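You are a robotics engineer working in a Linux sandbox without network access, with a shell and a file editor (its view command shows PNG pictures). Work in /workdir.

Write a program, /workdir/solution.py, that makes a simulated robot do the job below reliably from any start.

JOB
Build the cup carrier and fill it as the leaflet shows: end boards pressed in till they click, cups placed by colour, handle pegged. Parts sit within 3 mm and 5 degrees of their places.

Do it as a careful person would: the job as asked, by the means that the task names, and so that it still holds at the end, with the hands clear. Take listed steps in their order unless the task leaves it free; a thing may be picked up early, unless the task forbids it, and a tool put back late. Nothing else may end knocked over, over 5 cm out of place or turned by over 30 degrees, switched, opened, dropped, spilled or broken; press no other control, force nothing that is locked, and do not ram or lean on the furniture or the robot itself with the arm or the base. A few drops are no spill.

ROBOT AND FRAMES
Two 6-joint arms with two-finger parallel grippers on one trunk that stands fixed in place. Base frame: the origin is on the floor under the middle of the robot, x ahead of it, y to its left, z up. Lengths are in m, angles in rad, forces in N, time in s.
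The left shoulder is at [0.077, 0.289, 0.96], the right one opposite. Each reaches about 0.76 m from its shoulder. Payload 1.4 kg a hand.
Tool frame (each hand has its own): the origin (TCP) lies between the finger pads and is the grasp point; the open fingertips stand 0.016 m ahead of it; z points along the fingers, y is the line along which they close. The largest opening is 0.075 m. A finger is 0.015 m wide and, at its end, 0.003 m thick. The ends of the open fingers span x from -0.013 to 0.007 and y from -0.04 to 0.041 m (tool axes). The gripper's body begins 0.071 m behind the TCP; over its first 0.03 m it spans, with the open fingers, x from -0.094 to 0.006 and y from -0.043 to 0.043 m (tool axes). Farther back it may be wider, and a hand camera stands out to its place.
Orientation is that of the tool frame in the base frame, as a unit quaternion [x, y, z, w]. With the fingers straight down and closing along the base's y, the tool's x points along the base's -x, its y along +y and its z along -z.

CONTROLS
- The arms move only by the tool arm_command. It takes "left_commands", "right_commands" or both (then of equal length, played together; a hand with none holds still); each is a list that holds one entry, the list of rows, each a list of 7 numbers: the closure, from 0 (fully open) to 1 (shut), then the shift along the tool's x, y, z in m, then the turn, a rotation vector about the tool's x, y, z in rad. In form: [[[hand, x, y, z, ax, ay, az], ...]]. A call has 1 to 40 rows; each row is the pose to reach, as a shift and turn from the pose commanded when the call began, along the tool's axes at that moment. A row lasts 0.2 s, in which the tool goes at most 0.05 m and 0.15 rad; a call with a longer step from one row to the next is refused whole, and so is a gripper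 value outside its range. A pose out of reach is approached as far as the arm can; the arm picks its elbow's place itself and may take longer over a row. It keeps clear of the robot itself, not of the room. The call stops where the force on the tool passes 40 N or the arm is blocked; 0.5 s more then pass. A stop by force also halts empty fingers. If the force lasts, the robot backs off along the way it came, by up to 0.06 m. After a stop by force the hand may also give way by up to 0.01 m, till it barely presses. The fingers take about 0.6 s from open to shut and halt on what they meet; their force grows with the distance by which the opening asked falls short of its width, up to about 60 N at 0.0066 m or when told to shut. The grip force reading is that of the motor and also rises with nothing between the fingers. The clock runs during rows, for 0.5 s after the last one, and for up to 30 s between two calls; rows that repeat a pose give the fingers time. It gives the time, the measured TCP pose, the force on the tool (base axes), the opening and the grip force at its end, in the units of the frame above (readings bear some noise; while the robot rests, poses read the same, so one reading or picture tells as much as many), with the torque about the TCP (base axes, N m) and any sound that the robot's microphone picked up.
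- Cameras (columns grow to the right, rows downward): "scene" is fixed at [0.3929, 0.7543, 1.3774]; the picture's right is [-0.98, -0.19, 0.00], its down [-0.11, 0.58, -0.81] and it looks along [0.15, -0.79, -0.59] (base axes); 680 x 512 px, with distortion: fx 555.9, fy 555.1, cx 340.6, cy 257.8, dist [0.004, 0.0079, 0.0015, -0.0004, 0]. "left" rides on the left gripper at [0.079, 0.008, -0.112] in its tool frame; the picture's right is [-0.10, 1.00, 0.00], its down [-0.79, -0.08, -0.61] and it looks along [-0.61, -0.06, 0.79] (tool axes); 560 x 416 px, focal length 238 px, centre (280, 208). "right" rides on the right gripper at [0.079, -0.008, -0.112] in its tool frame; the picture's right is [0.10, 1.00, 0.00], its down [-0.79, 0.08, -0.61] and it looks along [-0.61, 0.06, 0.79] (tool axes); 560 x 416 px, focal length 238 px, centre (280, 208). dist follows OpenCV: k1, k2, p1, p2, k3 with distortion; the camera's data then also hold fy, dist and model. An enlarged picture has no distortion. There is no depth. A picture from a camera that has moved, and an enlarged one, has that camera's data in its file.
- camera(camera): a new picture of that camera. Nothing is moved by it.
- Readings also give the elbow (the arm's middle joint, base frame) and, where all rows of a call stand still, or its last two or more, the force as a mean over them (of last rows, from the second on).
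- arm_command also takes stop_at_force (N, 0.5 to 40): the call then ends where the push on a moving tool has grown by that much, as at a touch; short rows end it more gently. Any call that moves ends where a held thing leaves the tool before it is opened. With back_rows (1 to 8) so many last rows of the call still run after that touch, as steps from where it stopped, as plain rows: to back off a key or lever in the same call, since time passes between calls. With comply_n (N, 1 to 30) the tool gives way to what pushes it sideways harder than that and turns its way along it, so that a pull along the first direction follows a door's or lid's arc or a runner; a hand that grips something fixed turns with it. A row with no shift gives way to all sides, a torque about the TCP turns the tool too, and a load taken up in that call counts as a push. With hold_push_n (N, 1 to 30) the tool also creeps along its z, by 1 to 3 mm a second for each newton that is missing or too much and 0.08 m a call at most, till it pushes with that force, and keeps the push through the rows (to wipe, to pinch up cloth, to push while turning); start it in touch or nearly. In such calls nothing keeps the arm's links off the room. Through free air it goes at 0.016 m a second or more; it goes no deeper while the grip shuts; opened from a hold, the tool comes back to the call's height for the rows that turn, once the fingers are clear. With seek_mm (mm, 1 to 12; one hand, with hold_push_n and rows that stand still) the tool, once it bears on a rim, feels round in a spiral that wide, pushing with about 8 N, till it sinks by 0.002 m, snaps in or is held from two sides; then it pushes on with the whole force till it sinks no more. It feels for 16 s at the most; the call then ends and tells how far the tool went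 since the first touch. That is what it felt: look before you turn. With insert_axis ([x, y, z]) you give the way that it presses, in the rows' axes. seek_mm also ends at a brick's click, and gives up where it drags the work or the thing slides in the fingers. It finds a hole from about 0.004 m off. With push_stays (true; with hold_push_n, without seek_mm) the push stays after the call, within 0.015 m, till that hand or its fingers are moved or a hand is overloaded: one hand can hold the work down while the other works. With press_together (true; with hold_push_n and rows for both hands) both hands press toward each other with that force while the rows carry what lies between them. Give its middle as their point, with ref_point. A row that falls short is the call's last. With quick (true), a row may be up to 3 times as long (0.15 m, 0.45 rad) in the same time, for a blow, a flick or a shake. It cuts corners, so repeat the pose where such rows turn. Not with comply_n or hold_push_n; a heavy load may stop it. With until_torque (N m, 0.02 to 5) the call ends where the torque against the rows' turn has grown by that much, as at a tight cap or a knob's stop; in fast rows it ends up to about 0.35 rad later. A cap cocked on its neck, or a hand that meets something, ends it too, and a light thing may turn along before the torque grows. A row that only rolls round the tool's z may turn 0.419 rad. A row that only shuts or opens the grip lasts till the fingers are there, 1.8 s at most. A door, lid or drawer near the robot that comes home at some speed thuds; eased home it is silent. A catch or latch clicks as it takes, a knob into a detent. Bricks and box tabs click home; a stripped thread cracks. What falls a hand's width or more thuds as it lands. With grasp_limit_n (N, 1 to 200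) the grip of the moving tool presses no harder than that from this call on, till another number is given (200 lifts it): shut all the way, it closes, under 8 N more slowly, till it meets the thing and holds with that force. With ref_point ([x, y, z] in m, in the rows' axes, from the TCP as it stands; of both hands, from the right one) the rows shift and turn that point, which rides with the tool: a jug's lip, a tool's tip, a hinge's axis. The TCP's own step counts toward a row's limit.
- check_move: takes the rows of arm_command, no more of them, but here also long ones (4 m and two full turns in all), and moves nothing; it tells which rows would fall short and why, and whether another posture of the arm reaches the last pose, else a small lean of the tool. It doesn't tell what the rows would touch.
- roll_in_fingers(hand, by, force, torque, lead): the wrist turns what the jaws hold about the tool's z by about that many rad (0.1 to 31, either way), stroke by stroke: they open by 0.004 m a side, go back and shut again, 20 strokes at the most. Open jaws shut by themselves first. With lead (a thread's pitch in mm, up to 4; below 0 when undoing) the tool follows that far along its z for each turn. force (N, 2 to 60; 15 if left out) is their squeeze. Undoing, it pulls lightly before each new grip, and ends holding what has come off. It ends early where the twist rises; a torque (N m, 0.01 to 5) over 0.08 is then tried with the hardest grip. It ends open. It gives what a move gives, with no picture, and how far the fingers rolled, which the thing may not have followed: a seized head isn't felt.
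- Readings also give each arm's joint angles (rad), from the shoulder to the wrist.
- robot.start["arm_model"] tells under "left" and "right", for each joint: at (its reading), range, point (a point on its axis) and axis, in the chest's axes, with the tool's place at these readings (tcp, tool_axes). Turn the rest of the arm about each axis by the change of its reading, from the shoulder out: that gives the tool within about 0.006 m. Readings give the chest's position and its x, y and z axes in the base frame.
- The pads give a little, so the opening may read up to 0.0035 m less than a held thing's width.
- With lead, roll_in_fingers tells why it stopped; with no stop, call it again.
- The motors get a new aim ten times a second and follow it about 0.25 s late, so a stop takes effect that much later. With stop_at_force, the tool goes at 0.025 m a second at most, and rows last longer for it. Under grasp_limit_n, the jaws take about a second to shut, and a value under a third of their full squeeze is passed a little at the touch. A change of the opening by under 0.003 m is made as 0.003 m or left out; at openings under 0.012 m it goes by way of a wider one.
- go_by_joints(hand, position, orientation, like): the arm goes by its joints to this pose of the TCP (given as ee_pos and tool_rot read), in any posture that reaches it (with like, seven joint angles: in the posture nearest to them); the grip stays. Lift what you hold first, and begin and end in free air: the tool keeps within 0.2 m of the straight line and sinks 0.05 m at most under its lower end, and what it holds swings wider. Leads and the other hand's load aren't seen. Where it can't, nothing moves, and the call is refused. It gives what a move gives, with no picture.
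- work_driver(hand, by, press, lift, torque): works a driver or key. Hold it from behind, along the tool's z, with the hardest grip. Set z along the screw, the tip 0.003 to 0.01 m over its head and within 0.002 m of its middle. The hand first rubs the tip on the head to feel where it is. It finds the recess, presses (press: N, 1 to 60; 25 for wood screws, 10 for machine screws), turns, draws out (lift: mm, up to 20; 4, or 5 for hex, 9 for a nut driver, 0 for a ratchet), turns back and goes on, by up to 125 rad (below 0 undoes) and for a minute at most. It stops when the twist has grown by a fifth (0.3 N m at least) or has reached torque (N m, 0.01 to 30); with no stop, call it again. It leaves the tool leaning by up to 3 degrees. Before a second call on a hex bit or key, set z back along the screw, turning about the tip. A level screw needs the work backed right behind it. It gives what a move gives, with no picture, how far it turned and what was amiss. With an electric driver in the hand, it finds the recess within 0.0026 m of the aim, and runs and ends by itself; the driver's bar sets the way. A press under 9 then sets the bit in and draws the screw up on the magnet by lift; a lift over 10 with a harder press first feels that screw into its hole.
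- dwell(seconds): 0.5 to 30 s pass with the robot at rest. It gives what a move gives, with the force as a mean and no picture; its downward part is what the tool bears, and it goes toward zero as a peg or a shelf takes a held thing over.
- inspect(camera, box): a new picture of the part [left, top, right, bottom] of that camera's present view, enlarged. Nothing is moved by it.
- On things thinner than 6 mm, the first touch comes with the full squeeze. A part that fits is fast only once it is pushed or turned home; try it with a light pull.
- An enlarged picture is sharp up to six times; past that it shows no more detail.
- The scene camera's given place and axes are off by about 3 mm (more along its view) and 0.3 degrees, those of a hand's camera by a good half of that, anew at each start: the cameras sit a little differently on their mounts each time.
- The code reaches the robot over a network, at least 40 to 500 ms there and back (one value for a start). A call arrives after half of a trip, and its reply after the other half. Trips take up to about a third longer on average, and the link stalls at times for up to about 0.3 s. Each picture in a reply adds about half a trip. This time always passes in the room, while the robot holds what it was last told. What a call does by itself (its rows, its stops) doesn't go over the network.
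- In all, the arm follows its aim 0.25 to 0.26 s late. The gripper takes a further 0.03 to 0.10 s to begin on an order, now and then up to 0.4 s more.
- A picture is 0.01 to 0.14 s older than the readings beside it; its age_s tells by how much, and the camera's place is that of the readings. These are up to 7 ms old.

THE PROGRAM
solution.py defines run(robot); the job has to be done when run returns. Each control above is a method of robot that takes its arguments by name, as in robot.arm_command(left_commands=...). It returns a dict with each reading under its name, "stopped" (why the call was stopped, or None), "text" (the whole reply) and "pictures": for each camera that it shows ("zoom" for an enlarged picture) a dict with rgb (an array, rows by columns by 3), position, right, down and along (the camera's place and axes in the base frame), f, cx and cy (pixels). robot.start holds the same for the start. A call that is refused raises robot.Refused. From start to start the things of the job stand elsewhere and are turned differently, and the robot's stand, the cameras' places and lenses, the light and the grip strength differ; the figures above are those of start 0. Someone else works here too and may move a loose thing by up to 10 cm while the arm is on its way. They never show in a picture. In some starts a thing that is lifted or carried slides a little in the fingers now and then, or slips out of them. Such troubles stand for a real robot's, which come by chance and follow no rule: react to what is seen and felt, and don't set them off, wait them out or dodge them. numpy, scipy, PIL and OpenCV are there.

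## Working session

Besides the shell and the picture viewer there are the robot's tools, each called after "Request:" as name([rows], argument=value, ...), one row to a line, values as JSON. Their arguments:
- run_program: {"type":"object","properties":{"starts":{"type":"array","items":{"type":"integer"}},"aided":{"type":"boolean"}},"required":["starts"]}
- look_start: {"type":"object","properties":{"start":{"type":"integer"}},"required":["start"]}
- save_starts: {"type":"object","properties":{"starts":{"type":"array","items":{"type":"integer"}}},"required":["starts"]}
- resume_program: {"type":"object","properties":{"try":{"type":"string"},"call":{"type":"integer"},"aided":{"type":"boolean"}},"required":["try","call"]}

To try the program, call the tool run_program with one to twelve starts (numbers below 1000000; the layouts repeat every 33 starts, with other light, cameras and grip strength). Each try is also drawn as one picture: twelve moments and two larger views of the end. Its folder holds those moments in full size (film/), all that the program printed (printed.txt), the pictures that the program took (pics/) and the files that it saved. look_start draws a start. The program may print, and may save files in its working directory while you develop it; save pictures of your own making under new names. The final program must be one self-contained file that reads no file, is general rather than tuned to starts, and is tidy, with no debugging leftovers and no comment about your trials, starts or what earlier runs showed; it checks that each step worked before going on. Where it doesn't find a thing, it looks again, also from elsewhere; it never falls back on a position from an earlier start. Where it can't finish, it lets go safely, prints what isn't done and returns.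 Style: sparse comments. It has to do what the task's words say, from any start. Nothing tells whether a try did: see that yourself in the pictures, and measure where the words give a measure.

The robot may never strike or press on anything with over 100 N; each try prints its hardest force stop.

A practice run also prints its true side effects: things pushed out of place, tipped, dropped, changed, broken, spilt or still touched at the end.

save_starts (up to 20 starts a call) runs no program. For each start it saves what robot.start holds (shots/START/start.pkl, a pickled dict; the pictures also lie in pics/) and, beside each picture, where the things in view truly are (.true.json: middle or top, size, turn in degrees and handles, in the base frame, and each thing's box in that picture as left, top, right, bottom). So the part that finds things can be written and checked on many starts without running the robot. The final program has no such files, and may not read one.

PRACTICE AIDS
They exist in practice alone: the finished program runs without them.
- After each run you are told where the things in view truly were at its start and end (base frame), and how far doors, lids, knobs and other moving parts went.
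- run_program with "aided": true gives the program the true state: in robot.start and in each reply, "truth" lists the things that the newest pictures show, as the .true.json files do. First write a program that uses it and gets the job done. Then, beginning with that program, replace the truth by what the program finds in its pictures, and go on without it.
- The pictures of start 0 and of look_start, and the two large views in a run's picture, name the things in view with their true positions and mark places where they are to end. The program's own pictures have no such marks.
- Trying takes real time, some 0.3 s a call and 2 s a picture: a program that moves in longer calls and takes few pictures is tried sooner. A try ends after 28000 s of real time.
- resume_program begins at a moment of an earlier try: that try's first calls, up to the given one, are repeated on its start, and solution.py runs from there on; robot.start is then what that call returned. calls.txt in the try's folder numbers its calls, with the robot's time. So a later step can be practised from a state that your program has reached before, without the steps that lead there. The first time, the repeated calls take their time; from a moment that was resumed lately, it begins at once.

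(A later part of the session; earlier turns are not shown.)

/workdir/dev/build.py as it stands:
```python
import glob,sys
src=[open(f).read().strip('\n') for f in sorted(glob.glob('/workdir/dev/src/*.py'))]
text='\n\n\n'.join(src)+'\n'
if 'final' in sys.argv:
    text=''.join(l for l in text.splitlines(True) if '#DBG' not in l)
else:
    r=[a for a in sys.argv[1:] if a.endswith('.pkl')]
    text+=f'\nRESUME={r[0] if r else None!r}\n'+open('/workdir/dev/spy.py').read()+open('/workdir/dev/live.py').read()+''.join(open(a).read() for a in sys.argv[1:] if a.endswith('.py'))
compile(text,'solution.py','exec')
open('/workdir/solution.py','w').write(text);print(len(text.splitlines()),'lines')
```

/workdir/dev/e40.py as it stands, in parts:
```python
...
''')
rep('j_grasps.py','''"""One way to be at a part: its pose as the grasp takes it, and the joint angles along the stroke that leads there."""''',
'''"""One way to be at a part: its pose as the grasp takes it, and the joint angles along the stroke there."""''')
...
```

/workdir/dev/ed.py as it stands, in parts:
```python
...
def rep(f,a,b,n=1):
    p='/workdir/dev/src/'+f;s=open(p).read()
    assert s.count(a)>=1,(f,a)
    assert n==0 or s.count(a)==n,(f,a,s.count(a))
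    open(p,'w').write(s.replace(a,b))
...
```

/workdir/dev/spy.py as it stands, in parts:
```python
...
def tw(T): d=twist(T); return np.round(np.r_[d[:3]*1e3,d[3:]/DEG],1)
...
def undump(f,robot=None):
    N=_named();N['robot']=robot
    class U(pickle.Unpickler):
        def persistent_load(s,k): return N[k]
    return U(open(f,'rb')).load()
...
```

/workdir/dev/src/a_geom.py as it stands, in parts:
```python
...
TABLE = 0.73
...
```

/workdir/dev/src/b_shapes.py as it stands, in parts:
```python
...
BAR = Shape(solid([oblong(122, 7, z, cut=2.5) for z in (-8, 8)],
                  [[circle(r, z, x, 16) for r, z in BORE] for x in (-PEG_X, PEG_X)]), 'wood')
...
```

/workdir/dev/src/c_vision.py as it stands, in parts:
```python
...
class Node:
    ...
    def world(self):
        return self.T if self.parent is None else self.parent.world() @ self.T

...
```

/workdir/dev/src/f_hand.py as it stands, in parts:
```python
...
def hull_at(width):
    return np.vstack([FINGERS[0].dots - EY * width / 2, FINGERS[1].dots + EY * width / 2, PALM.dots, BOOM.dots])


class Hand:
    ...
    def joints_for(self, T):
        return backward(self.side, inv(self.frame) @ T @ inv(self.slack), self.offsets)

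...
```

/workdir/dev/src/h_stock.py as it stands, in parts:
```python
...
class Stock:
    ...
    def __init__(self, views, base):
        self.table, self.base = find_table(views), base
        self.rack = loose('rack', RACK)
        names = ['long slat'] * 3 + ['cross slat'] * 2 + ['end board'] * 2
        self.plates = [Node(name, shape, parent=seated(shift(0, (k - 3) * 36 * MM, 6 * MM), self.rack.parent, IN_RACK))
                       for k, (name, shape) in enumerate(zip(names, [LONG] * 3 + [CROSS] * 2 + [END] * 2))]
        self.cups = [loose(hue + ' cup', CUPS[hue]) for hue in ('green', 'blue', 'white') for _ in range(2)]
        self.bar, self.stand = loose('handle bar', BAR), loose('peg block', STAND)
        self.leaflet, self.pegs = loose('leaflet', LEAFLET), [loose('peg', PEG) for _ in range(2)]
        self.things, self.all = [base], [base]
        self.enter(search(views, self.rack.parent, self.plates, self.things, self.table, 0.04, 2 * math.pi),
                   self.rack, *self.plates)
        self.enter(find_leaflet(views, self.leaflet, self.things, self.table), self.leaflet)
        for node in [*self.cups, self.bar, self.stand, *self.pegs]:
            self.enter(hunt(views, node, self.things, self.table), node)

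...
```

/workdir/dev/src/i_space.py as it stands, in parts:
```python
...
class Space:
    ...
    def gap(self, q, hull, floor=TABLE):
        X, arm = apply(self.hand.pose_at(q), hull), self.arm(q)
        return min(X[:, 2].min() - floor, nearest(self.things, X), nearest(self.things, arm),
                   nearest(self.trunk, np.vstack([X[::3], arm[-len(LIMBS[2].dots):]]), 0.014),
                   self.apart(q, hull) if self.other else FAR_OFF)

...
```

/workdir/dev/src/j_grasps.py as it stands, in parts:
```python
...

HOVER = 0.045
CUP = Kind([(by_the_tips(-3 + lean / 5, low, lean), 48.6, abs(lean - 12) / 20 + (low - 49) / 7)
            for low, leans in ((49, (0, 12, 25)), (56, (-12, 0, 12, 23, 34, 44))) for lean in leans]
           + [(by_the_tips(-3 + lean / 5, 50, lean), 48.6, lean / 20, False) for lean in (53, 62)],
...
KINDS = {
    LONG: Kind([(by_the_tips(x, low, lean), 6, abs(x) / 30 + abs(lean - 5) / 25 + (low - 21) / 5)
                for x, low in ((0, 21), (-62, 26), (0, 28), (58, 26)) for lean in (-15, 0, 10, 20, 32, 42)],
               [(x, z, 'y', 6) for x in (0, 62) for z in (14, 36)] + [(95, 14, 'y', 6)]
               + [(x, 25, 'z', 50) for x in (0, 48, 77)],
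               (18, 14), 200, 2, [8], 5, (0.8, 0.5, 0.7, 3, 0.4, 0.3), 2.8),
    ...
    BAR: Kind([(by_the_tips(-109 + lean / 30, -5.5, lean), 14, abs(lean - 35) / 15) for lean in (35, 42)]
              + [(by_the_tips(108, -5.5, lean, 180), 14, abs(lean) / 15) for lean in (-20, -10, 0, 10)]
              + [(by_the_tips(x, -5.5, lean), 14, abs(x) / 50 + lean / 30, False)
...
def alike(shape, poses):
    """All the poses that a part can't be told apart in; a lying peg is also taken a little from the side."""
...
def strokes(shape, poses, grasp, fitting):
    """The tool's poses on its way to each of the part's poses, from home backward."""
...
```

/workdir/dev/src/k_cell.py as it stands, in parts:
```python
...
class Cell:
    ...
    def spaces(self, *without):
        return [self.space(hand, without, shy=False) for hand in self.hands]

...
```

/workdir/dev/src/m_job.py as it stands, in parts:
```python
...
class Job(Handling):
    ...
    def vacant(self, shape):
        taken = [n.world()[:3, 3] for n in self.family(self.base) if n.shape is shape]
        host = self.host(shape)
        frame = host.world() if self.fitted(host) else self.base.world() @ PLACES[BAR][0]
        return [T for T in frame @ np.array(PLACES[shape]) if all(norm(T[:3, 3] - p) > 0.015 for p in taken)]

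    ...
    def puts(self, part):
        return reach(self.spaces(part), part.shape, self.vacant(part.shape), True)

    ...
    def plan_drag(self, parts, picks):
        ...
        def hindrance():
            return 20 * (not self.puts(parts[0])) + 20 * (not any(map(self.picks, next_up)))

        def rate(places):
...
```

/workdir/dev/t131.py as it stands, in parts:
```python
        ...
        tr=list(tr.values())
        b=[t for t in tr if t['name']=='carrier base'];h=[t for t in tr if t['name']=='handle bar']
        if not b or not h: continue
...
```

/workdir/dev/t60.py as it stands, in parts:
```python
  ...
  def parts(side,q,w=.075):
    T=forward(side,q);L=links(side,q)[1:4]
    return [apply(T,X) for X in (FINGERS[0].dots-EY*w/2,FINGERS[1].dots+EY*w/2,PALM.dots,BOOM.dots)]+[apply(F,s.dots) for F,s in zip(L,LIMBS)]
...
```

```bash
cd /workdir/dev; sed -n 1,307p src/k_cell.py | cut -c1-200
```

```text
# ---------------------------------------------------------------- the two hands among the things

DROOP = 0.035
IN_PLANE = np.array([1, 0, 1, 0, 1, 0])
SLIPPING = np.array([6 * MM, 1 * MM, 6 * MM, 0.7 * DEG, 6 * DEG, 0.7 * DEG])
ALONG = np.array([6 * MM, 0.5 * MM, 0.5 * MM, 0, 0.2 * DEG, 0.2 * DEG])


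def has_slid(T, least):
    """Whether a pose differs from none by more than so many mm or degrees."""
    return max(norm(twist(T)[:3]) / MM, norm(twist(T)[3:]) / DEG) > least


def unseated(poses):
    """Those of the poses that no seat draws back: where there is none, or where the part is far from it."""
    return {n: T for n, T in poses.items() if n.seat is None or has_slid(inv(n.seat) @ T, 6)}


def find_ends(views, bar, hiders):
    """The bar's long edges fit anywhere along it, so it is slid to where the others do; tells whether it was."""
    rest, tries = bar.T, []
    for x in sorted(np.arange(-9, 10) * 0.011, key=abs):
        bar.T = rest @ shift(x=x)
        lines = Fit(views, [bar], hiders, {bar: ALONG}).lines
        across = [o.weight * (abs(o.tangent[:, 0]) < 0.8) for o in lines]
        share = sum(w @ o.hold for w, o in zip(across, lines)) / (sum(map(np.sum, across)) + 4)
        tries.append((share, bar.T) if tries else (max(share + 0.1, 0.52), rest))
    bar.T, best = rest, max(tries, key=first)[1]
    bar.parent.T = bar.parent.T @ best @ inv(rest)
    if best is not rest: spy('ends', tw(inv(rest) @ best), round(tries[0][0], 2), round(max(tries, key=first)[0], 2))  #DBG
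    return best is not rest


def slips(hand):
    """Ways in which a part may have slid in the fingers: out of them, round, or downward."""
    down = -hand.tool.T[2, :3] * [1, 0, 1]
    return ([shift(z=(10 + z) * MM) @ turn(y=angle * DEG) @ shift(z=-10 * MM)
             for angle in (0, -7, 7, -18, 18, -35, 35) for z in (0, 13)]
            + [pose(down * far * MM) @ turn(y=angle * DEG) for far in (13, 24, 35, 46) for angle in (0, -8, 8)])


def pinched(part):
    """Whether some of a held part is between the finger pads."""
    x, _, z = apply(part.parent.T @ part.T, part.shape.dots).T
    return ((z < 17 * MM) & (x > -0.025) & (x < 8 * MM)).any()


class Cell:
    """Moves the hands about and keeps what is known of the things up to date."""

    def __init__(self, robot):
        self.hands = [Hand(robot, 'left', 1), Hand(robot, 'right', -1)]
        self.things, self.stock, self.table = [], [], ANYWHERE
        self.clicked, self.fallen, self.missed = set(), set(), Counter()

    def other(self, hand):
        return self.hands[hand is self.hands[0]]

    def family(self, node):
        """The things that share a foot with this one, and so move with it."""
        return [n for n in self.things if n.chain()[-1] is node.chain()[-1]]

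    def space(self, hand, without=(), shy=True):
        things = [n for n in self.things if n not in (*without, hand.load)]
        return Space(hand, things, self.other(hand) if shy else None)

    def spaces(self, *without):
        return [self.space(hand, without, shy=False) for hand in self.hands]

    def way_to(self, hand, goal):
        """A way with room for the load to slide down in the fingers, or else with less."""
        hulls, space = [hull_at(hand.width)], self.space(hand)
        for droop in (0, DROOP) if hand.load else ():
            hulls.append(np.vstack([hulls[-1], apply(inv(hand.tool.T), hand.load.dots() - droop * EZ)]))
        hull = hulls[len(hulls) // 2]
        legs = route(space, hand.q, goal, hulls[2], [0.012]) if hand.load else None
        legs = legs or route(space, hand.q, goal, hull)
        if legs is None and (apart := space.apart(hand.q, hull)) < 0.01:
            space.shyness += apart - 0.01
            legs = route(space, hand.q, goal, hull)
        return legs

    def follow(self, hand, legs):
        for leg, pace in zip(legs, (0.6, 1, 0.45)):
            if leg:
                start = hand.q
                hand.drive(leg, pace)
                if hand.adrift and leg is legs[1]:
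                    with contextlib.suppress(hand.robot.Refused):
                        hand.jump(hand.aim)
                if norm(hand.tool.T[:3, 3] - hand.pose_at(leg[-1])[:3, 3]) > 0.035 and not hand.adrift:
                    hand.drive(leg[-2::-1] + [start], 0.5)
                    raise Upset(f'the {hand.name} hand was held up on its way')

    def try_travel(self, hand, goal):
        legs = self.way_to(hand, goal)
        if legs is not None:
            spy('travel', hand.name, [len(leg) for leg in legs])  #DBG
            self.follow(hand, legs)
        return legs is not None

    def travel(self, hand, goal):
        hand.slack = between(np.eye(4), hand.slack, 0.6)
        hand.refresh()
        if not (self.try_travel(hand, goal) or self.try_park(self.other(hand)) and self.try_travel(hand, goal)):
            raise Upset(f'the {hand.name} hand has no clear way')

    def try_park(self, hand):
        T = stance(hand, PARKED)
        return norm((hand.tool.T - T)[:3, 3]) < 0.04 or self.try_travel(hand, backward(hand.side, T)[0])

    def park(self, hand):
        if not (self.try_park(hand) or self.try_park(self.other(hand)) and self.try_park(hand)):
            raise Upset(f'the {hand.name} hand has no clear way back')

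    def make_room(self, hand, joints):
        space = self.space(hand)
        space.things = space.other
        if min(space.gap(q, hull_at(OPEN), 0) for q in joints) < 0.018:
            self.park(self.other(hand))

    def look(self, sights, subject, guesses=()):
        """Takes a picture for each (hand, points to show) and fits the hands and the things near them to these."""
        views = [hand.view(focus, self.other(hand).body) for hand, focus in sights]
        spy_look(self, views, sights, subject, guesses)  #DBG
        return self.match(views, sights, subject, guesses)

    def match(self, views, sights, subject, guesses):
        centre = np.vstack([focus for _, focus in sights]).mean(0)
        nodes = [n for n in self.things if n.shape is not LEAFLET and norm(n.middle() - centre) < n.shape.radius + 0.12]
        free = {m: m.play for n in nodes + [hand.tool for hand, _ in sights] for m in n.chain() if m.play is not None}
        before = {n: n.T for n in free}
        priors = unseated(before)
        held = next((hand for hand in self.hands if hand.load is subject), None)

        def attempt(start, stages):
            settle(start)
            fit = Fit(views, nodes, self.things, free, stages, priors)
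            shares = [fit.support(nodes, view)[0] for view in views]
            own, count = fit.support([subject])
            merit = np.mean(shares) + 0.5 * (own * count + 5 * np.mean(shares)) / (count + 5) - 2e-4 * fit.cost
            return merit, min(shares), fit, {n: n.T for n in free}

        tries = [attempt(before, FINE), attempt(before, COARSE)]
        if max(tries, key=first)[1] < 0.7 or max(tries, key=first)[2].support([subject])[0] < 0.55:
            tries.append(attempt(before, WIDE))
        unmoved = {n: T for n, T in before.items() if n.seat is not None and n is not subject.parent}
        tries.append(attempt({**max(tries, key=first)[3], **unmoved}, FINE[1:]))
        _, _, fit, poses = max(tries, key=first)
        settle(poses)
        share = fit.support([subject])[0]
        if held and share < max(0.55, subject.share - 0.05):
            guesses = slips(held)
        for _ in range(2 + (subject.shape is BAR)):
            if not (subject.shape is BAR and find_ends(views, subject, self.things)
                    or self.reconsider(views, subject, guesses, bool(held), share)):
                break
            priors.pop(subject.parent, None)
            priors.update(unseated({subject.parent: subject.parent.T}))
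            _, _, fit, _ = attempt({n: n.T for n in free}, COARSE if held else FINE)
            share = fit.support([subject])[0]
        spy('look', [round(v.zoom, 1) for v in views], [round(fit.support(nodes, v)[0], 2) for v in views], round(fit.cost), *[tw(inv(before[h.tool]) @ h.tool.T) for h, _ in sights], [round(t[0], 2) f
        spy_fit(self, views, fit, subject)  #DBG
        subject.share = fit.support([subject])[0]
        for node in nodes:
            family = self.family(node)
            if node is family[0] and node.shape not in (RACK, STAND) and node.chain()[-1].name == 'foot':
                plain = fit.support(family)[1] > (15 if subject in family else 35)
                astray = plain and evidence(views, family, self.things, fit) < 0.25
            else:
                astray = node is subject and fit.support([node])[1] > 15 and subject.share < 0.3
            if astray:
                settle(before)
                raise Upset(f'the {node.name} is not where it was', None if held and node is subject else node)
        for hand in self.hands:
            hand.trust()
        return fit

    def reconsider(self, views, part, guesses, held, share):
        """Tries other ways in which a part may sit in its seat or in the fingers; tells whether one is better."""
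        seat, tries = part.parent, [(share + 0.04 + 0.04 * (held and len(views) < 2), part.parent.T)]
        home = seat.T if seat.seat is None else seat.seat
        for guess in guesses:
            seat.T = home @ guess
            play, prior = (SLIPPING, {seat: seat.T}) if held else (seat.play, unseated({seat: seat.T}))
            share, count = Fit(views, [part], self.things, {seat: play}, COARSE, prior).support([part])
            if count > 15 and (not held or pinched(part)):
                tries.append((share - norm((inv(home) @ seat.T)[:3, 3]), seat.T))
        seat.T = max(tries, key=first)[1]
        better = seat.T is not tries[0][1]
        if better and held and has_slid(inv(home) @ seat.T, 5):
            seat.seat = untwist(twist(seat.T) * IN_PLANE)
        if better: spy('reconsidered', tw(tries[0][1]), tw(seat.T), round(tries[0][0], 2), round(max(tries, key=first)[0], 2))  #DBG
        return better

    def watch(self, hand, points, worker_joints):
        """Takes a hand to where its camera sees the points from another side than the working hand's does."""
        worker, centre = self.other(hand), points.mean(0)
        ghosts = [n for q in worker_joints for n in worker.ghost(q)]
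        own = unit(centre - worker.eye.world()[:3, 3])
        eye, hull = hand.eye.T, hull_at(hand.width)
        ahead = [shift(*-(eye[:3, 3] + distance * unit(np.array([-0.24, side, 1]))))
                 for distance in (0.25, 0.3, 0.37) for side in (-0.4, 0, 0.4)]
        tools = np.array([hanging(*centre, heading, lean, sway) for heading in range(-120, 121, 15)
                          for lean in (10, 25, 40, 52, 63) for sway in (-20, 0, 20)])
        tools = np.vstack([(tools[:, None] @ np.array(ahead)).reshape(-1, 4, 4), [hand.tool.T]])
        joints, margin = hand.joints_for(tools)
        sight = centre - (tools @ eye)[:, :3, 3]
        cost = (2 * abs(unit(sight) @ own) ** 2 + 4 * norm(sight, axis=1) + 2 * abs(unit(sight)[:, 2] + 0.5)
                + 0.1 * abs(joints - hand.q).sum(1))
        cost[-1] -= 0.3
        space, choices = self.space(hand, shy=False), []
        space.other = tree_of(*(n.dots() for n in ghosts))
        for k in [k for k in np.argsort(cost) if margin[k] > 0.1]:
            if len(choices) > 5 and cost[k] > min(choices)[0]:
                break
            if space.gap(joints[k], hull) > 0.02:
                hand.tool.T = tools[k]
                choices.append((cost[k] + 4 - 4 * hand.lens.sees(points, self.things + ghosts[:7], 6 * MM).mean(), k))
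        hand.refresh()
        for _, k in sorted(choices)[:8]:
            spy('watch', round(_, 1), k, sight[k])  #DBG
            if k == len(tools) - 1 or self.try_travel(hand, joints[k]):
                return True
        if not self.try_park(hand):
            raise Upset(f'the {hand.name} hand has no clear way back')
        return False

    def outlooks(self, spot):
        """The free hands: one where it is, then each at the stances that face the spot best."""
        hands = [hand for hand in self.hands if not hand.load]
        yield min(hands, key=lambda h: norm(h.tool.T[:3, 3] - spot))
        stances = [(hand, stance(hand, numbers)) for hand in hands for numbers in SURVEY]
        for hand, T in sorted(stances, key=lambda s: norm(apply(inv(s[1] @ s[0].eye.T), spot) * [1, 1, 0.5])):
            goal = backward(hand.side, T)[0]
            self.make_room(hand, [goal])
            if self.try_travel(hand, goal):
                hand.slack = np.eye(4)
                hand.refresh()
                yield hand

    def seek(self, views, node, family, known, area):
        """Looks for a thing as it should stand on the table."""
        foot, parts = node.chain()[-1], [n for n in family if n.shape is not RACK]
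        foot.play = LOOSE
        if len(family) > 1 or node.shape is BASE:
            level = 0.04 if len(parts) > 2 else 0.014
            return search(views, foot, parts, known, area, level, 2 * math.pi, seen=node in self.things)
        return hunt(views, node, known, area) if node.shape in RESTS else 0.0

    def check_others(self, views, lost):
        """What seems lost may have dragged something along, or be hidden by something else that was moved."""
        for node in sorted(self.things, key=lambda n: norm(n.middle() - lost.middle())):
            family, foot = self.family(node), node.parent
            if node is family[0] and node.shape in RESTS and lost not in family and node not in self.fallen:
                known, was = [n for n in self.things if n not in (*family, lost)], {node: node.T, foot: foot.T}
                near = self.table.near(node.middle(), 0.14)
                in_sight = max(view.sees(node.dots()[::9], known).mean() for view in views) > 0.6
                suspect = in_sight and norm(node.middle() - lost.middle()) < 0.3
                worth = weigh(views, foot, family, known, LOOSE) if suspect else 1
                if worth > SEEN or self.seek(views, node, family, known, near) < max(0.55, worth + 0.15):
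                    settle(was)
                else: spy('MOVED', node.name, tw(was[foot]), tw(foot.T))  #DBG

    def has_left(self, views, part):
        """Whether a part is missing from its seat, while what it sat in stands where it was."""
        host, others = self.family(part)[0], [n for n in self.things if n is not part]
        return (sum(view.shows(part, others)[0] for view in views) > 500
                and weigh(views, host.parent, [host], [n for n in others if n is not host], LOOSE) > SEEN
                and weigh(views, part.parent, [part], others, part.parent.play) < 0.25)

    def find_again(self, node):
        """Looks for a thing, with all that rests on it; a part that seems to have fallen has to be found so twice."""
        foot, was_seen = node.chain()[-1], node in self.things
        family = [n for n in self.stock if n.chain()[-1] is foot]
        known, was = [n for n in self.things if n not in family], {node: node.T, foot: foot.T}
        spot, views, guess, combed = node.middle(), [], None, 0
        near = self.table.near(spot, 0.19) if was_seen else self.table
        may_fall = was_seen and family == [node] and node.shape in KINDS
        was_seated = was_seen and node is not family[0]
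        for count, hand in enumerate(self.outlooks(spot), 1):
            foci = [None] + ([] if guess is None or not hand.lens.sees(guess, []).any() else [guess])
            views += [hand.view(focus, self.other(hand).body).freeze() for focus in foci]
            if was_seen and 1 < count < 6:
                self.check_others(views[1:], node)
            if was_seated and count > 1 and self.has_left(views, node):
                set_free(node)
                return self.find_again(node)
            worth = self.seek(views, node, family, known, near if count < 6 else self.table)
            if may_fall and node.shape.hue == 'wood' and (Relief(known).under(node.dots()) < -8 * MM).mean() > 0.15:
                worth = 0
            spy('again', node.name, count, round(worth, 2), node.middle())  #DBG
            found = count > was_seated and worth > max(SEEN, 0.65 - 0.04 * count + 0.12 * may_fall, combed)
            if not found and may_fall and count > 2 and count % 2:
                settle(was)
                combed = comb(views, node, known, self.table)
                spy('combed', round(combed, 2), tw(node.world()))  #DBG
                found = (combed > max(0.55, worth - 0.05) and guess is not None
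                         and norm(node.middle() - guess.mean(0)) < 0.008)
                guess = corners(node)
                self.fallen |= {node} if found else set()
            spy_views(views, family, known)  #DBG
            if found:
                self.things += [n for n in family if n not in self.things]
                return None
            settle(was)
        raise Failed(f'the {node.name} was not found')
```

```bash
cd /workdir/dev; cat > t132.py <<'E'
from dbg import *
import dbg
dbg.spy=lambda *a:0
for f in sys.argv[1:]:
    job,_=undump(f);job.__class__=Job
    print(f,tw(job.base.world()))
    poses=alike(BAR,job.vacant(BAR))
    for space in job.spaces(job.bar):
        for gi,g in enumerate(KINDS[BAR].grasps[:2]):
            tools=strokes(BAR,poses,g,True)
            J,m=space.hand.joints_for(tools)
            for k in range(2):
                print(space.hand.name,gi,k,'margin',m[k].round(2),'gap',[round(space.gap(q,hull_at(g.narrow),TABLE-.02)*1e3,1) for q in J[k]] if m[k].min()>0 else '')
E
OMP_NUM_THREADS=1 python t132.py ../runs/046_start151/ck0862.pkl ../runs/046_start151/ck0981.pkl ../runs/046_start150/ck0731.pkl ../runs/046_start150/ck0979.pkl; grep -n "drag" ../runs/046_start15[01]/log.txt | grep -v dragged | cut -c1-220; grep -n "^TIGHT\|TIGHT" src/i_space.py
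```

```text
../runs/046_start151/ck0862.pkl [521.4 -89.5 730.    0.   -0.  141.1]
left 0 0 margin [ -9.13 -10.61 -12.16 -13.78 -15.47 -17.24 -19.07] gap 
left 0 1 margin [1.1  1.17 1.02 0.85 0.69 0.55 0.42] gap [np.float64(4.6), 30.0, 30.0, 30.0, 30.0, np.float64(28.8), np.float64(-4.9)]
left 1 0 margin [-10.08 -11.6  -13.2  -14.88 -16.62 -18.43 -20.32] gap 
left 1 1 margin [1.25 1.05 0.87 0.7  0.55 0.42 0.3 ] gap [np.float64(6.2), 30.0, 30.0, 30.0, np.float64(20.9), np.float64(11.2), np.float64(-7.4)]
right 0 0 margin [-3.01 -3.81 -4.68 -5.61 -6.62 -7.7  -8.85] gap 
right 0 1 margin [ 0.49  0.42  0.34  0.25  0.15  0.02 -0.16] gap 
right 1 0 margin [-3.53 -4.37 -5.29 -6.27 -7.32 -8.45 -9.65] gap 
right 1 1 margin [ 0.5   0.41  0.3   0.18  0.05 -0.12 -0.28] gap 
../runs/046_start151/ck0981.pkl [532.7 -97.5 730.    0.   -0.  141.7]
left 0 0 margin [ -9.48 -10.97 -12.54 -14.18 -15.89 -17.67 -19.53] gap 
left 0 1 margin [1.06 1.15 1.1  0.92 0.76 0.61 0.47] gap [np.float64(4.9), 30.0, 30.0, 30.0, 30.0, np.float64(29.4), np.float64(9.2)]
left 1 0 margin [-10.43 -11.98 -13.6  -15.28 -17.04 -18.88 -20.78] gap 
left 1 1 margin [1.29 1.13 0.95 0.78 0.62 0.47 0.35] gap [np.float64(6.4), 30.0, 30.0, 30.0, np.float64(25.7), np.float64(11.5), np.float64(3.5)]
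right 0 0 margin [-3.32 -4.14 -5.04 -6.   -7.04 -8.14 -9.32] gap 
right 0 1 margin [ 0.52  0.45  0.38  0.29  0.2   0.09 -0.05] gap 
right 1 0 margin [ -3.86  -4.73  -5.67  -6.69  -7.77  -8.92 -10.15] gap 
right 1 1 margin [ 0.54  0.45  0.35  0.24  0.11 -0.03 -0.22] gap 
../runs/046_start150/ck0731.pkl [ 457.1  117.5  730.    -0.    -0.  -134.1]
left 0 0 margin [-0.91 -1.56 -2.28 -3.07 -3.94 -4.87 -5.87] gap 
left 0 1 margin [ 0.39  0.28  0.17  0.06 -0.03 -0.12 -0.28] gap 
left 1 0 margin [-1.33 -2.03 -2.8  -3.64 -4.55 -5.53 -6.58] gap 
left 1 1 margin [ 0.31  0.19  0.08 -0.03 -0.12 -0.32 -0.55] gap 
right 0 0 margin [ -8.34  -9.78 -11.29 -12.87 -14.53 -16.25 -18.05] gap 
right 0 1 margin [1.22 1.03 0.85 0.69 0.55 0.42 0.31] gap [np.float64(5.1), 30.0, 30.0, 30.0, np.float64(29.2), np.float64(6.3), np.float64(-10.8)]
right 1 0 margin [ -9.25 -10.74 -12.3  -13.93 -15.63 -17.41 -19.26] gap 
right 1 1 margin [1.05 0.87 0.71 0.55 0.42 0.29 0.19] gap [np.float64(6.7), 30.0, 30.0, np.float64(19.3), np.float64(10.5), np.float64(0.4), np.float64(-10.9)]
../runs/046_start150/ck0979.pkl [ 496.8  170.6  730.    -0.    -0.  -130.7]
left 0 0 margin [-1.73 -2.47 -3.29 -4.17 -5.12 -6.14 -7.24] gap 
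left 0 1 margin [ 0.48  0.37  0.26  0.15  0.05 -0.04 -0.17] gap 
left 1 0 margin [-2.2  -2.99 -3.85 -4.77 -5.77 -6.84 -7.99] gap 
left 1 1 margin [ 0.42  0.29  0.17  0.06 -0.04 -0.15 -0.33] gap 
right 0 0 margin [-10.33 -11.87 -13.48 -15.15 -16.91 -18.73 -20.62] gap 
right 0 1 margin [1.06 1.16 1.21 1.02 0.85 0.69 0.55] gap [np.float64(4.9), 30.0, 30.0, 30.0, 30.0, 30.0, np.float64(29.8)]
right 1 0 margin [-11.33 -12.91 -14.57 -16.3  -18.1  -19.97 -21.92] gap 
right 1 1 margin [1.3  1.24 1.05 0.87 0.71 0.55 0.42] gap [np.float64(6.4), 30.0, 30.0, 30.0, 30.0, np.float64(20.5), np.float64(12.1)]
../runs/046_start150/log.txt:115:160 248s drag 10.2 10.2 None
../runs/046_start150/log.txt:144:196 298s drag 11.6 11.6 None
../runs/046_start150/log.txt:255:343 544s drag 58.3 47.9 (array([419.3,  79.5, 730. ,   0. ,  -0. , 109.8]), array([420. ,   0. , 730. ,   0. ,   0. , 169.8]), 'end board', 'right')
../runs/046_start150/log.txt:266:361 596s drag 47.8 47.8 None
../runs/046_start150/log.txt:544:689 1107s drag 24.0 7.6 (array([423.1,   2.7, 730. ,  -0. ,   0. , 167.9]), array([ 400. ,  100. ,  730. ,    0. ,    0. , -117.1]), 'end board', 'left')
../runs/046_start150/log.txt:560:711 1162s drag 21.3 6.0 (array([ 400.8,   93. ,  730. ,   -0. ,   -0. , -119.4]), array([ 460. ,  120. ,  730. ,    0. ,    0. , -134.4]), 'end board', 'left')
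../runs/046_start151/log.txt:48:72 131s drag 18.8 11.4 (array([504.9,  -7. , 730. ,  -0. ,  -0. ,   2.8]), array([440. ,  20. , 730. ,   0. ,   0. , -87.2]), 'long slat', 'left')
../runs/046_start151/log.txt:115:166 317s drag 10.5 10.5 None
../runs/046_start151/log.txt:143:201 371s drag 11.0 11.0 None
../runs/046_start151/log.txt:185:259 474s drag 9.2 8.6 (array([444.5,  19.9, 730. ,   0. ,  -0. , -86. ]), array([420.,  40., 730.,   0.,   0., -86.]), 'long slat', 'left')
../runs/046_start151/log.txt:264:362 655s drag 43.0 40.0 (array([422.7,  37.8, 730. ,  -0. ,   0. , -86.6]), array([ 500. ,  -20. ,  730. ,   -0. ,   -0. , -176.6]), 'end board', 'left')
../runs/046_start151/log.txt:644:818 1333s drag 22.5 7.1 (array([ 499.4,  -21.5,  730. ,    0. ,    0. , -176.2]), array([ 520. , -100. ,  730. ,    0. ,    0. ,  138.8]), 'end board', 'right')
4:TIGHT = 3.5 * MM
```

```bash
cd /workdir/dev; cat > e45.py <<'E'
from ed import *
rep('j_grasps','''HOVER = 0.045
''','''HOVER = 0.045
BLIND = 5.5  # the cost of a grasp whose own camera doesn't see the part go in
''')
rep('j_grasps','''14, abs(lean) / 15) for lean in (-20, -10, 0, 10)]''','''14, BLIND + abs(lean) / 15) for lean in (-20, -10, 0, 10)]''')
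rep('m_job','''            return 20 * (not self.puts(parts[0])) + 20 * (not any(map(self.picks, next_up)))
''','''            least = min((grasp.cost for _, grasp in self.puts(parts[0])), default=20)
            return least * (least >= BLIND) + 20 * (not any(map(self.picks, next_up)))
''')
E
cat ed.py | head -12; sed -n 30,60p off2.py | cut -c1-220
```

```text
import sys
def rep(f,a,b,n=1):
    p='/workdir/dev/src/'+f;s=open(p).read()
    assert s.count(a)>=1,(f,a)
    assert n==0 or s.count(a)==n,(f,a,s.count(a))
    open(p,'w').write(s.replace(a,b))
def cut(f,a,z,b):
    "replace from the start of a up to (not including) z; z=None: to the end"
    p='/workdir/dev/src/'+f;s=open(p).read()
    assert s.count(a)==1,(f,a,s.count(a))
    i=s.index(a);j=len(s) if z is None else s.index(z,i+1)
    open(p,'w').write(s[:i]+b+s[j:])
        s.park(giver);s.out+=' HANDOVER'
    def sweep(s,bar,hand,joints,T):
        s.go(hand,joints[0]);hand.q=joints[-1];hand.refresh();bar.parent.T=T@inv(bar.T);s.out+=' RAKE'+hand.name[0]
def dry(n):
    H,S=world(n);J=Dry.__new__(Dry);J.hands=H;J.things=S.things;J.base=S.base;J.bar=S.bar
    E=pickle.load(open('env.pkl','rb'))[n];J.table=Area(E['bounds']);J.things.append(loose('leaflet',LEAFLET,E['leaflet']))
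    if E['stand'] is not None: J.things.append(loose('stand',STAND,E['stand']))
    if os.path.exists(f'st{n}.pkl'):
        for p,T in zip(S.pegs,[T for k,T in pickle.load(open(f'st{n}.pkl','rb'))['T'] if k=='peg']): p.T=RESTS[PEG][int(T[2,2]>.5)][0];p.parent.T=T@inv(p.T)
    J.rakes=Counter();J.clicked,J.fallen,J.lost,J.missed=set(),set(),[],Counter();J.cups,J.pegs,J.off,J.drags,J.troubles,J.mends=S.cups,S.pegs,{},0,Counter(),Counter();J.steps=[S.plates[:3],S.plates[3:5],S.plates[5:],S.c
    J.out=f'{n:2d} [{B[0,3]:.2f},{B[1,3]:.2f},{wrap(yaw_of(B)/DEG-90,180)+90:.0f}]';t=time.time()
    try: J.work()
    except Failed as e: J.out+=' FAILED '+str(e)
    print(J.out,f'({time.time()-t:.0f}s)',flush=True);return J
if __name__=='__main__':
    for n in eval(sys.argv[1]): dry(n)
```

```bash
cd /workdir/dev; sed -i "s/rep('j_grasps'/rep('j_grasps.py'/; s/rep('m_job'/rep('m_job.py'/" e45.py; export OMP_NUM_THREADS=1; time (python off2.py "range(0,33,2)" > v/b0.txt 2>&1 & python off2.py "range(1,33,2)" > v/b1.txt 2>&1; wait); sort -n v/b0.txt v/b1.txt | sed 's/long slat/L/g; s/cross slat/C/g; s/end board/E/g; s/handle bar/BAR/g; s/[a-z]* cup/c/g' | cut -c1-220
```

```text
Still running in the background as job /tmp/bash_jobs.1000/b9051984c9b6 (pid 13251).
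```

```bash
cd /workdir/dev; sort -n v/b0.txt v/b1.txt | sed 's/long slat/L/g; s/cross slat/C/g; s/end board/E/g; s/handle bar/BAR/g; s/[a-z]* cup/c/g' | cut -c1-220
```

```text
 0 [0.55,0.00,2] RAKEr Ll4 [0.44,-0.02,107] Ll4 Ll5 Xl5 ~Xl5 Xl4 El3 El4 cr3 cr4 cr6 cr2 cr4 ~cr2 cl6 ~Br5 Bl5 pr7 ~pr5 pr7 (95s)
 1 [0.45,-0.01,9] RAKEr Ll3 [0.46,0.00,144] Ll3 Ll3 [0.46,0.00,24] Xl5 ~Xl5 Xl4 El5 El5 cr3 cr4 cr5 cr6 cr2 cr4 [0.52,-0.10,144] ~Br6 Bl5 pr8 ~pr5 pl6 (94s)
 2 [0.47,0.02,179] Ll3 [0.40,0.04,119] Ll3 Ll3 Xl5 ~Xl5 Xl4 El3 El1 [0.40,0.02,29] cr3 cr4 cr5 cl6 cr2 cr4 [0.54,0.10,44] Br4 pr5 ~pr2 pl7 (104s)
 3 [0.52,-0.05,10] Ll4 [0.44,-0.08,85] RAKEr Ll4 Ll5 Xl5 ~Xl5 Xr3 [0.42,-0.04,85] El4 El6 cr3 cr4 cr7 cr2 cr3 ~cr1 cr5 ~Br4 Br7 pr6 pr9 (109s)
 4 [0.52,-0.02,80] RAKEr Ll4 [0.40,0.00,95] Ll4 Ll4 Xl5 ~Xl4 Xl3 El5 El2 cr3 cr4 cr5 cr2 cr3 cr8 Br9 pr3 pr7 (86s)
 5 [0.54,0.09,87] Ll3 [0.40,0.06,87] Ll3 Ll3 Xl5 ~Xl5 Xl3 El3 El1 cr3 cr4 cr5 cr2 cr8 cr3 Br6 pr4 ~pr7 pr7 (85s)
 6 [0.47,0.05,148] Ll3 [0.38,0.04,88] Ll3 Ll3 Xl5 ~Xl4 Xl3 El3 El1 cr3 cr4 RAKEr cr6 cr7 cr2 cl3 Br8 pr6 pr8 (107s)
 7 [0.47,-0.02,97] Ll3 [0.38,0.02,97] Ll3 Ll3 Xl5 ~Xl4 Xl3 El3 El2 cr3 cr4 cr6 cr2 cr8 cl4 ~Br2 Br7 pr3 pr7 (95s)
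 8 [0.47,0.02,17] Ll3 [0.38,0.02,107] Ll3 Ll3 Xl5 ~Xl4 Xl4 El3 El2 cr3 cr4 RAKEr cr6 cl7 cr2 cr4 Br6 pr3 pr6 (94s)
 9 [0.42,0.02,169] Ll3 [0.38,0.04,94] Ll3 Ll3 Xl5 ~Xl5 Xl3 El3 El1 cr3 cl3 cr5 cr2 cr8 cr4 Br8 pr7 pr9 (96s)
10 [0.47,-0.02,101] Ll3 Ll4 [0.36,0.00,101] Ll3 Xl5 ~Xl5 Xl4 El3 El1 cr3 cr4 cr6 cr7 cr2 cr4 ~Br3 Br5 pr7 pr8 (99s)
11 [0.52,-0.06,0] RAKEr RAKEr Ll4 [0.38,0.00,105] Ll3 Ll3 Xl5 ~Xl5 Xl3 El4 El2 cr3 cr4 cr6 cr2 cr8 RAKEr cl4 ~Br1 Br5 pr8 ~pr5 pr6 (108s)
12 [0.42,-0.00,97] Ll3 Ll3 Ll4 Xl5 ~Xl4 Xl3 El3 El4 cr3 cr4 cr6 cr3 cr8 cr4 ~Br5 Br6 pr4 pr8 (95s)
13 [0.46,0.05,145] RAKEl Ll3 [0.40,0.02,100] Ll3 Ll3 Xl5 ~Xl5 Xl4 El3 El2 cr3 cr4 cr6 cr2 cr8 cr5 Bl8 pr7 (91s)
14 [0.36,0.03,135] Ll3 Ll3 Ll3 Xl5 ~Xl4 Xl4 El3 El2 [0.40,0.04,30] cr3 cr4 cl6 cr5 cr2 cr4 [0.46,0.10,45] ~Br3 Bl6 pr5 ~pr2 pr6 (116s)
15 [0.60,-0.06,174] RAKEr Ll5 [0.40,0.00,84] Ll3 Ll3 Xl5 ~Xl5 Xl3 El3 El2 cr3 cr4 cl6 cr6 cr2 cr3 Br7 pr8 pr9 (96s)
16 [0.47,-0.02,38] RAKEr RAKEr Ll4 [0.40,0.00,98] Ll3 Ll3 Xl5 ~Xl5 Xl4 El4 El3 cr3 cr4 RAKEr cr2 cr8 cr3 ~cr3 cr5 Br8 pr4 ~pr3 pr7 (98s)
17 [0.46,-0.01,162] RAKEr Ll3 [0.38,0.00,102] Ll3 Ll3 Xl5 ~Xl5 Xl4 El3 El3 cr3 cr4 cr6 cr2 cr7 cr5 Br8 pr6 pr10 (94s)
18 [0.42,0.07,109] RAKEl Ll3 Ll3 Ll3 Xl5 ~Xl4 Xr3 El3 El2 [0.38,0.00,124] cr3 cr3 cr6 cr7 cr2 cr4 [0.44,-0.04,124] Bl5 pr7 ~pr4 pr7 (99s)
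19 [0.49,0.01,5] RAKEl Ll3 [0.40,0.04,95] Ll3 Ll4 Xl5 ~Xl5 Xl4 El3 El2 [0.50,0.00,20] cr3 cr4 cr6 cr7 cr3 cr5 [0.50,-0.08,140] ~Bl2 Br6 pr8 pr8 (77s)
20 [0.39,0.02,140] Ll3 Ll3 Ll3 [0.38,0.00,80] Xl5 ~Xl4 Xl4 El4 El2 cr3 cr4 cr6 cr6 cr2 cr3 Br7 pr7 ~pr2 pl6 (96s)
21 [0.55,0.01,165] Ll5 [0.52,0.00,135] Ll4 Ll4 [0.54,0.04,105] [0.44,0.02,90] RAKEl Xl5 ~Xl5 Xl4 El3 El2 cr3 cr4 cr2 cr3 cr9 ~cr3 cr5 RAKEr ~Bl5 Br8 ~pr7 pr6 ~pr7 pr7 (118s)
22 [0.44,0.03,106] RAKEl Ll3 Ll3 Ll3 Xl5 ~Xl4 Xl4 El3 El4 [0.42,0.02,61] [0.46,-0.02,1] cr3 cr4 cr5 cl7 cr3 cr6 [0.48,-0.10,136] ~Bl1 Br6 pr7 pr11 (90s)
23 [0.48,0.04,178] Ll3 [0.38,0.02,88] RAKEl Ll3 Ll3 Xl5 ~Xl4 Xl4 El3 El1 [0.40,0.02,103] cr3 cr5 cl5 cr2 cr8 cr4 Bl7 pr6 pr11 (94s)
```

```bash
cd /workdir/dev; kill -- -$(cat /tmp/bash_jobs.1000/b9051984c9b6/pid); python e45.py; export OMP_NUM_THREADS=1; time (timeout 560 python off2.py "[4,9,16,19,22]" > v/c0.txt 2>&1 & timeout 560 python off2.py "[6,13,17,18,21]" > v/c1.txt 2>&1; wait); sort -n v/c0.txt v/c1.txt | sed 's/long slat/L/g; s/cross slat/C/g; s/end board/E/g; s/handle bar/BAR/g; s/[a-z]* cup/c/g' | cut -c1-220
```

```text
 4 [0.52,-0.02,80] RAKEr Ll4 [0.40,0.00,95] Ll4 Ll4 Xl5 ~Xl4 Xl3 El5 El2 [0.44,-0.02,50] cr3 cr4 cr5 cr6 cr2 cr4 [0.48,0.00,50] Br5 pr2 pr6 (93s)
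 6 [0.47,0.05,148] Ll3 [0.38,0.04,88] Ll3 Ll3 Xl5 ~Xl4 Xl3 El3 El1 cr3 cr4 RAKEr cr6 cr7 cr2 cl3 Br8 pr6 pr8 (111s)
 9 [0.42,0.02,169] Ll3 [0.38,0.04,94] Ll3 Ll3 Xl5 ~Xl5 Xl3 El3 El1 cr3 cl3 cr5 cr2 cr8 cr4 Br8 pr7 pr9 (97s)
13 [0.46,0.05,145] RAKEl Ll3 [0.40,0.02,100] Ll3 Ll3 Xl5 ~Xl5 Xl4 El3 El2 cr3 cr4 cr6 cr2 cr8 cr5 Bl8 pr7 (92s)
16 [0.47,-0.02,38] RAKEr RAKEr Ll4 [0.40,0.00,98] Ll3 Ll3 Xl5 ~Xl5 Xl4 El4 El3 [0.42,-0.08,113] cr3 cr4 cr6 RAKEr cr2 cr3 ~cr3 cr6 ~Br3 Bl5 pr4 ~pr3 pr7 (111s)
17 [0.46,-0.01,162] RAKEr Ll3 [0.38,0.00,102] Ll3 Ll3 Xl5 ~Xl5 Xl4 El3 El3 [0.38,0.00,57] cr3 cr4 cr5 cr7 cr2 cr5 [0.52,0.12,42] Br5 pr5 ~pr2 pl7 (110s)
18 [0.42,0.07,109] RAKEl Ll3 Ll3 Ll3 Xl5 ~Xl4 Xr3 El3 El2 [0.38,0.00,124] cr3 cr3 cr6 cr7 cr2 cr4 [0.44,-0.04,124] Bl5 pr7 ~pr4 pr7 (107s)
19 [0.49,0.01,5] RAKEl Ll3 [0.40,0.04,95] Ll3 Ll4 Xl5 ~Xl5 Xl4 El3 El2 [0.50,0.00,20] cr3 cr4 cr6 cr7 cr3 cr5 [0.52,-0.12,140] Bl5 pr7 pr8 (78s)
21 [0.55,0.01,165] Ll5 [0.52,0.00,135] Ll4 Ll4 [0.54,0.04,105] [0.44,0.02,90] RAKEl Xl5 ~Xl5 Xl4 El3 El2 cr3 cr4 cr2 cr3 cr9 ~cr3 cr5 RAKEr ~Bl5 Br8 ~pr7 pr6 ~pr7 pr7 (125s)
22 [0.44,0.03,106] RAKEl Ll3 Ll3 Ll3 Xl5 ~Xl4 Xl4 El3 El4 [0.42,0.02,61] [0.46,-0.02,1] cr3 cr4 cr5 cl7 cr3 cr6 [0.52,-0.12,136] Bl5 pr7 pr11 (93s)
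real	9m5.991s
user	16m47.671s
sys	0m2.555s
```

```bash
cd /workdir/dev; python unused.py | tail -5; rm -rf bak/src_047; cp -r src bak/src_047; python build.py; cd ../runs; rm -f 04[0-3]_*/look*.pkl 04[0-3]_*/find*.pkl 03*/look*.pkl 03*/find*.pkl; du -sh .
```

```text
2921 lines
bias 2061 {'depth'}
bring_home 2264 {'goes'}
attrs set()
undefined set()
3063 lines
9.0G	.
```

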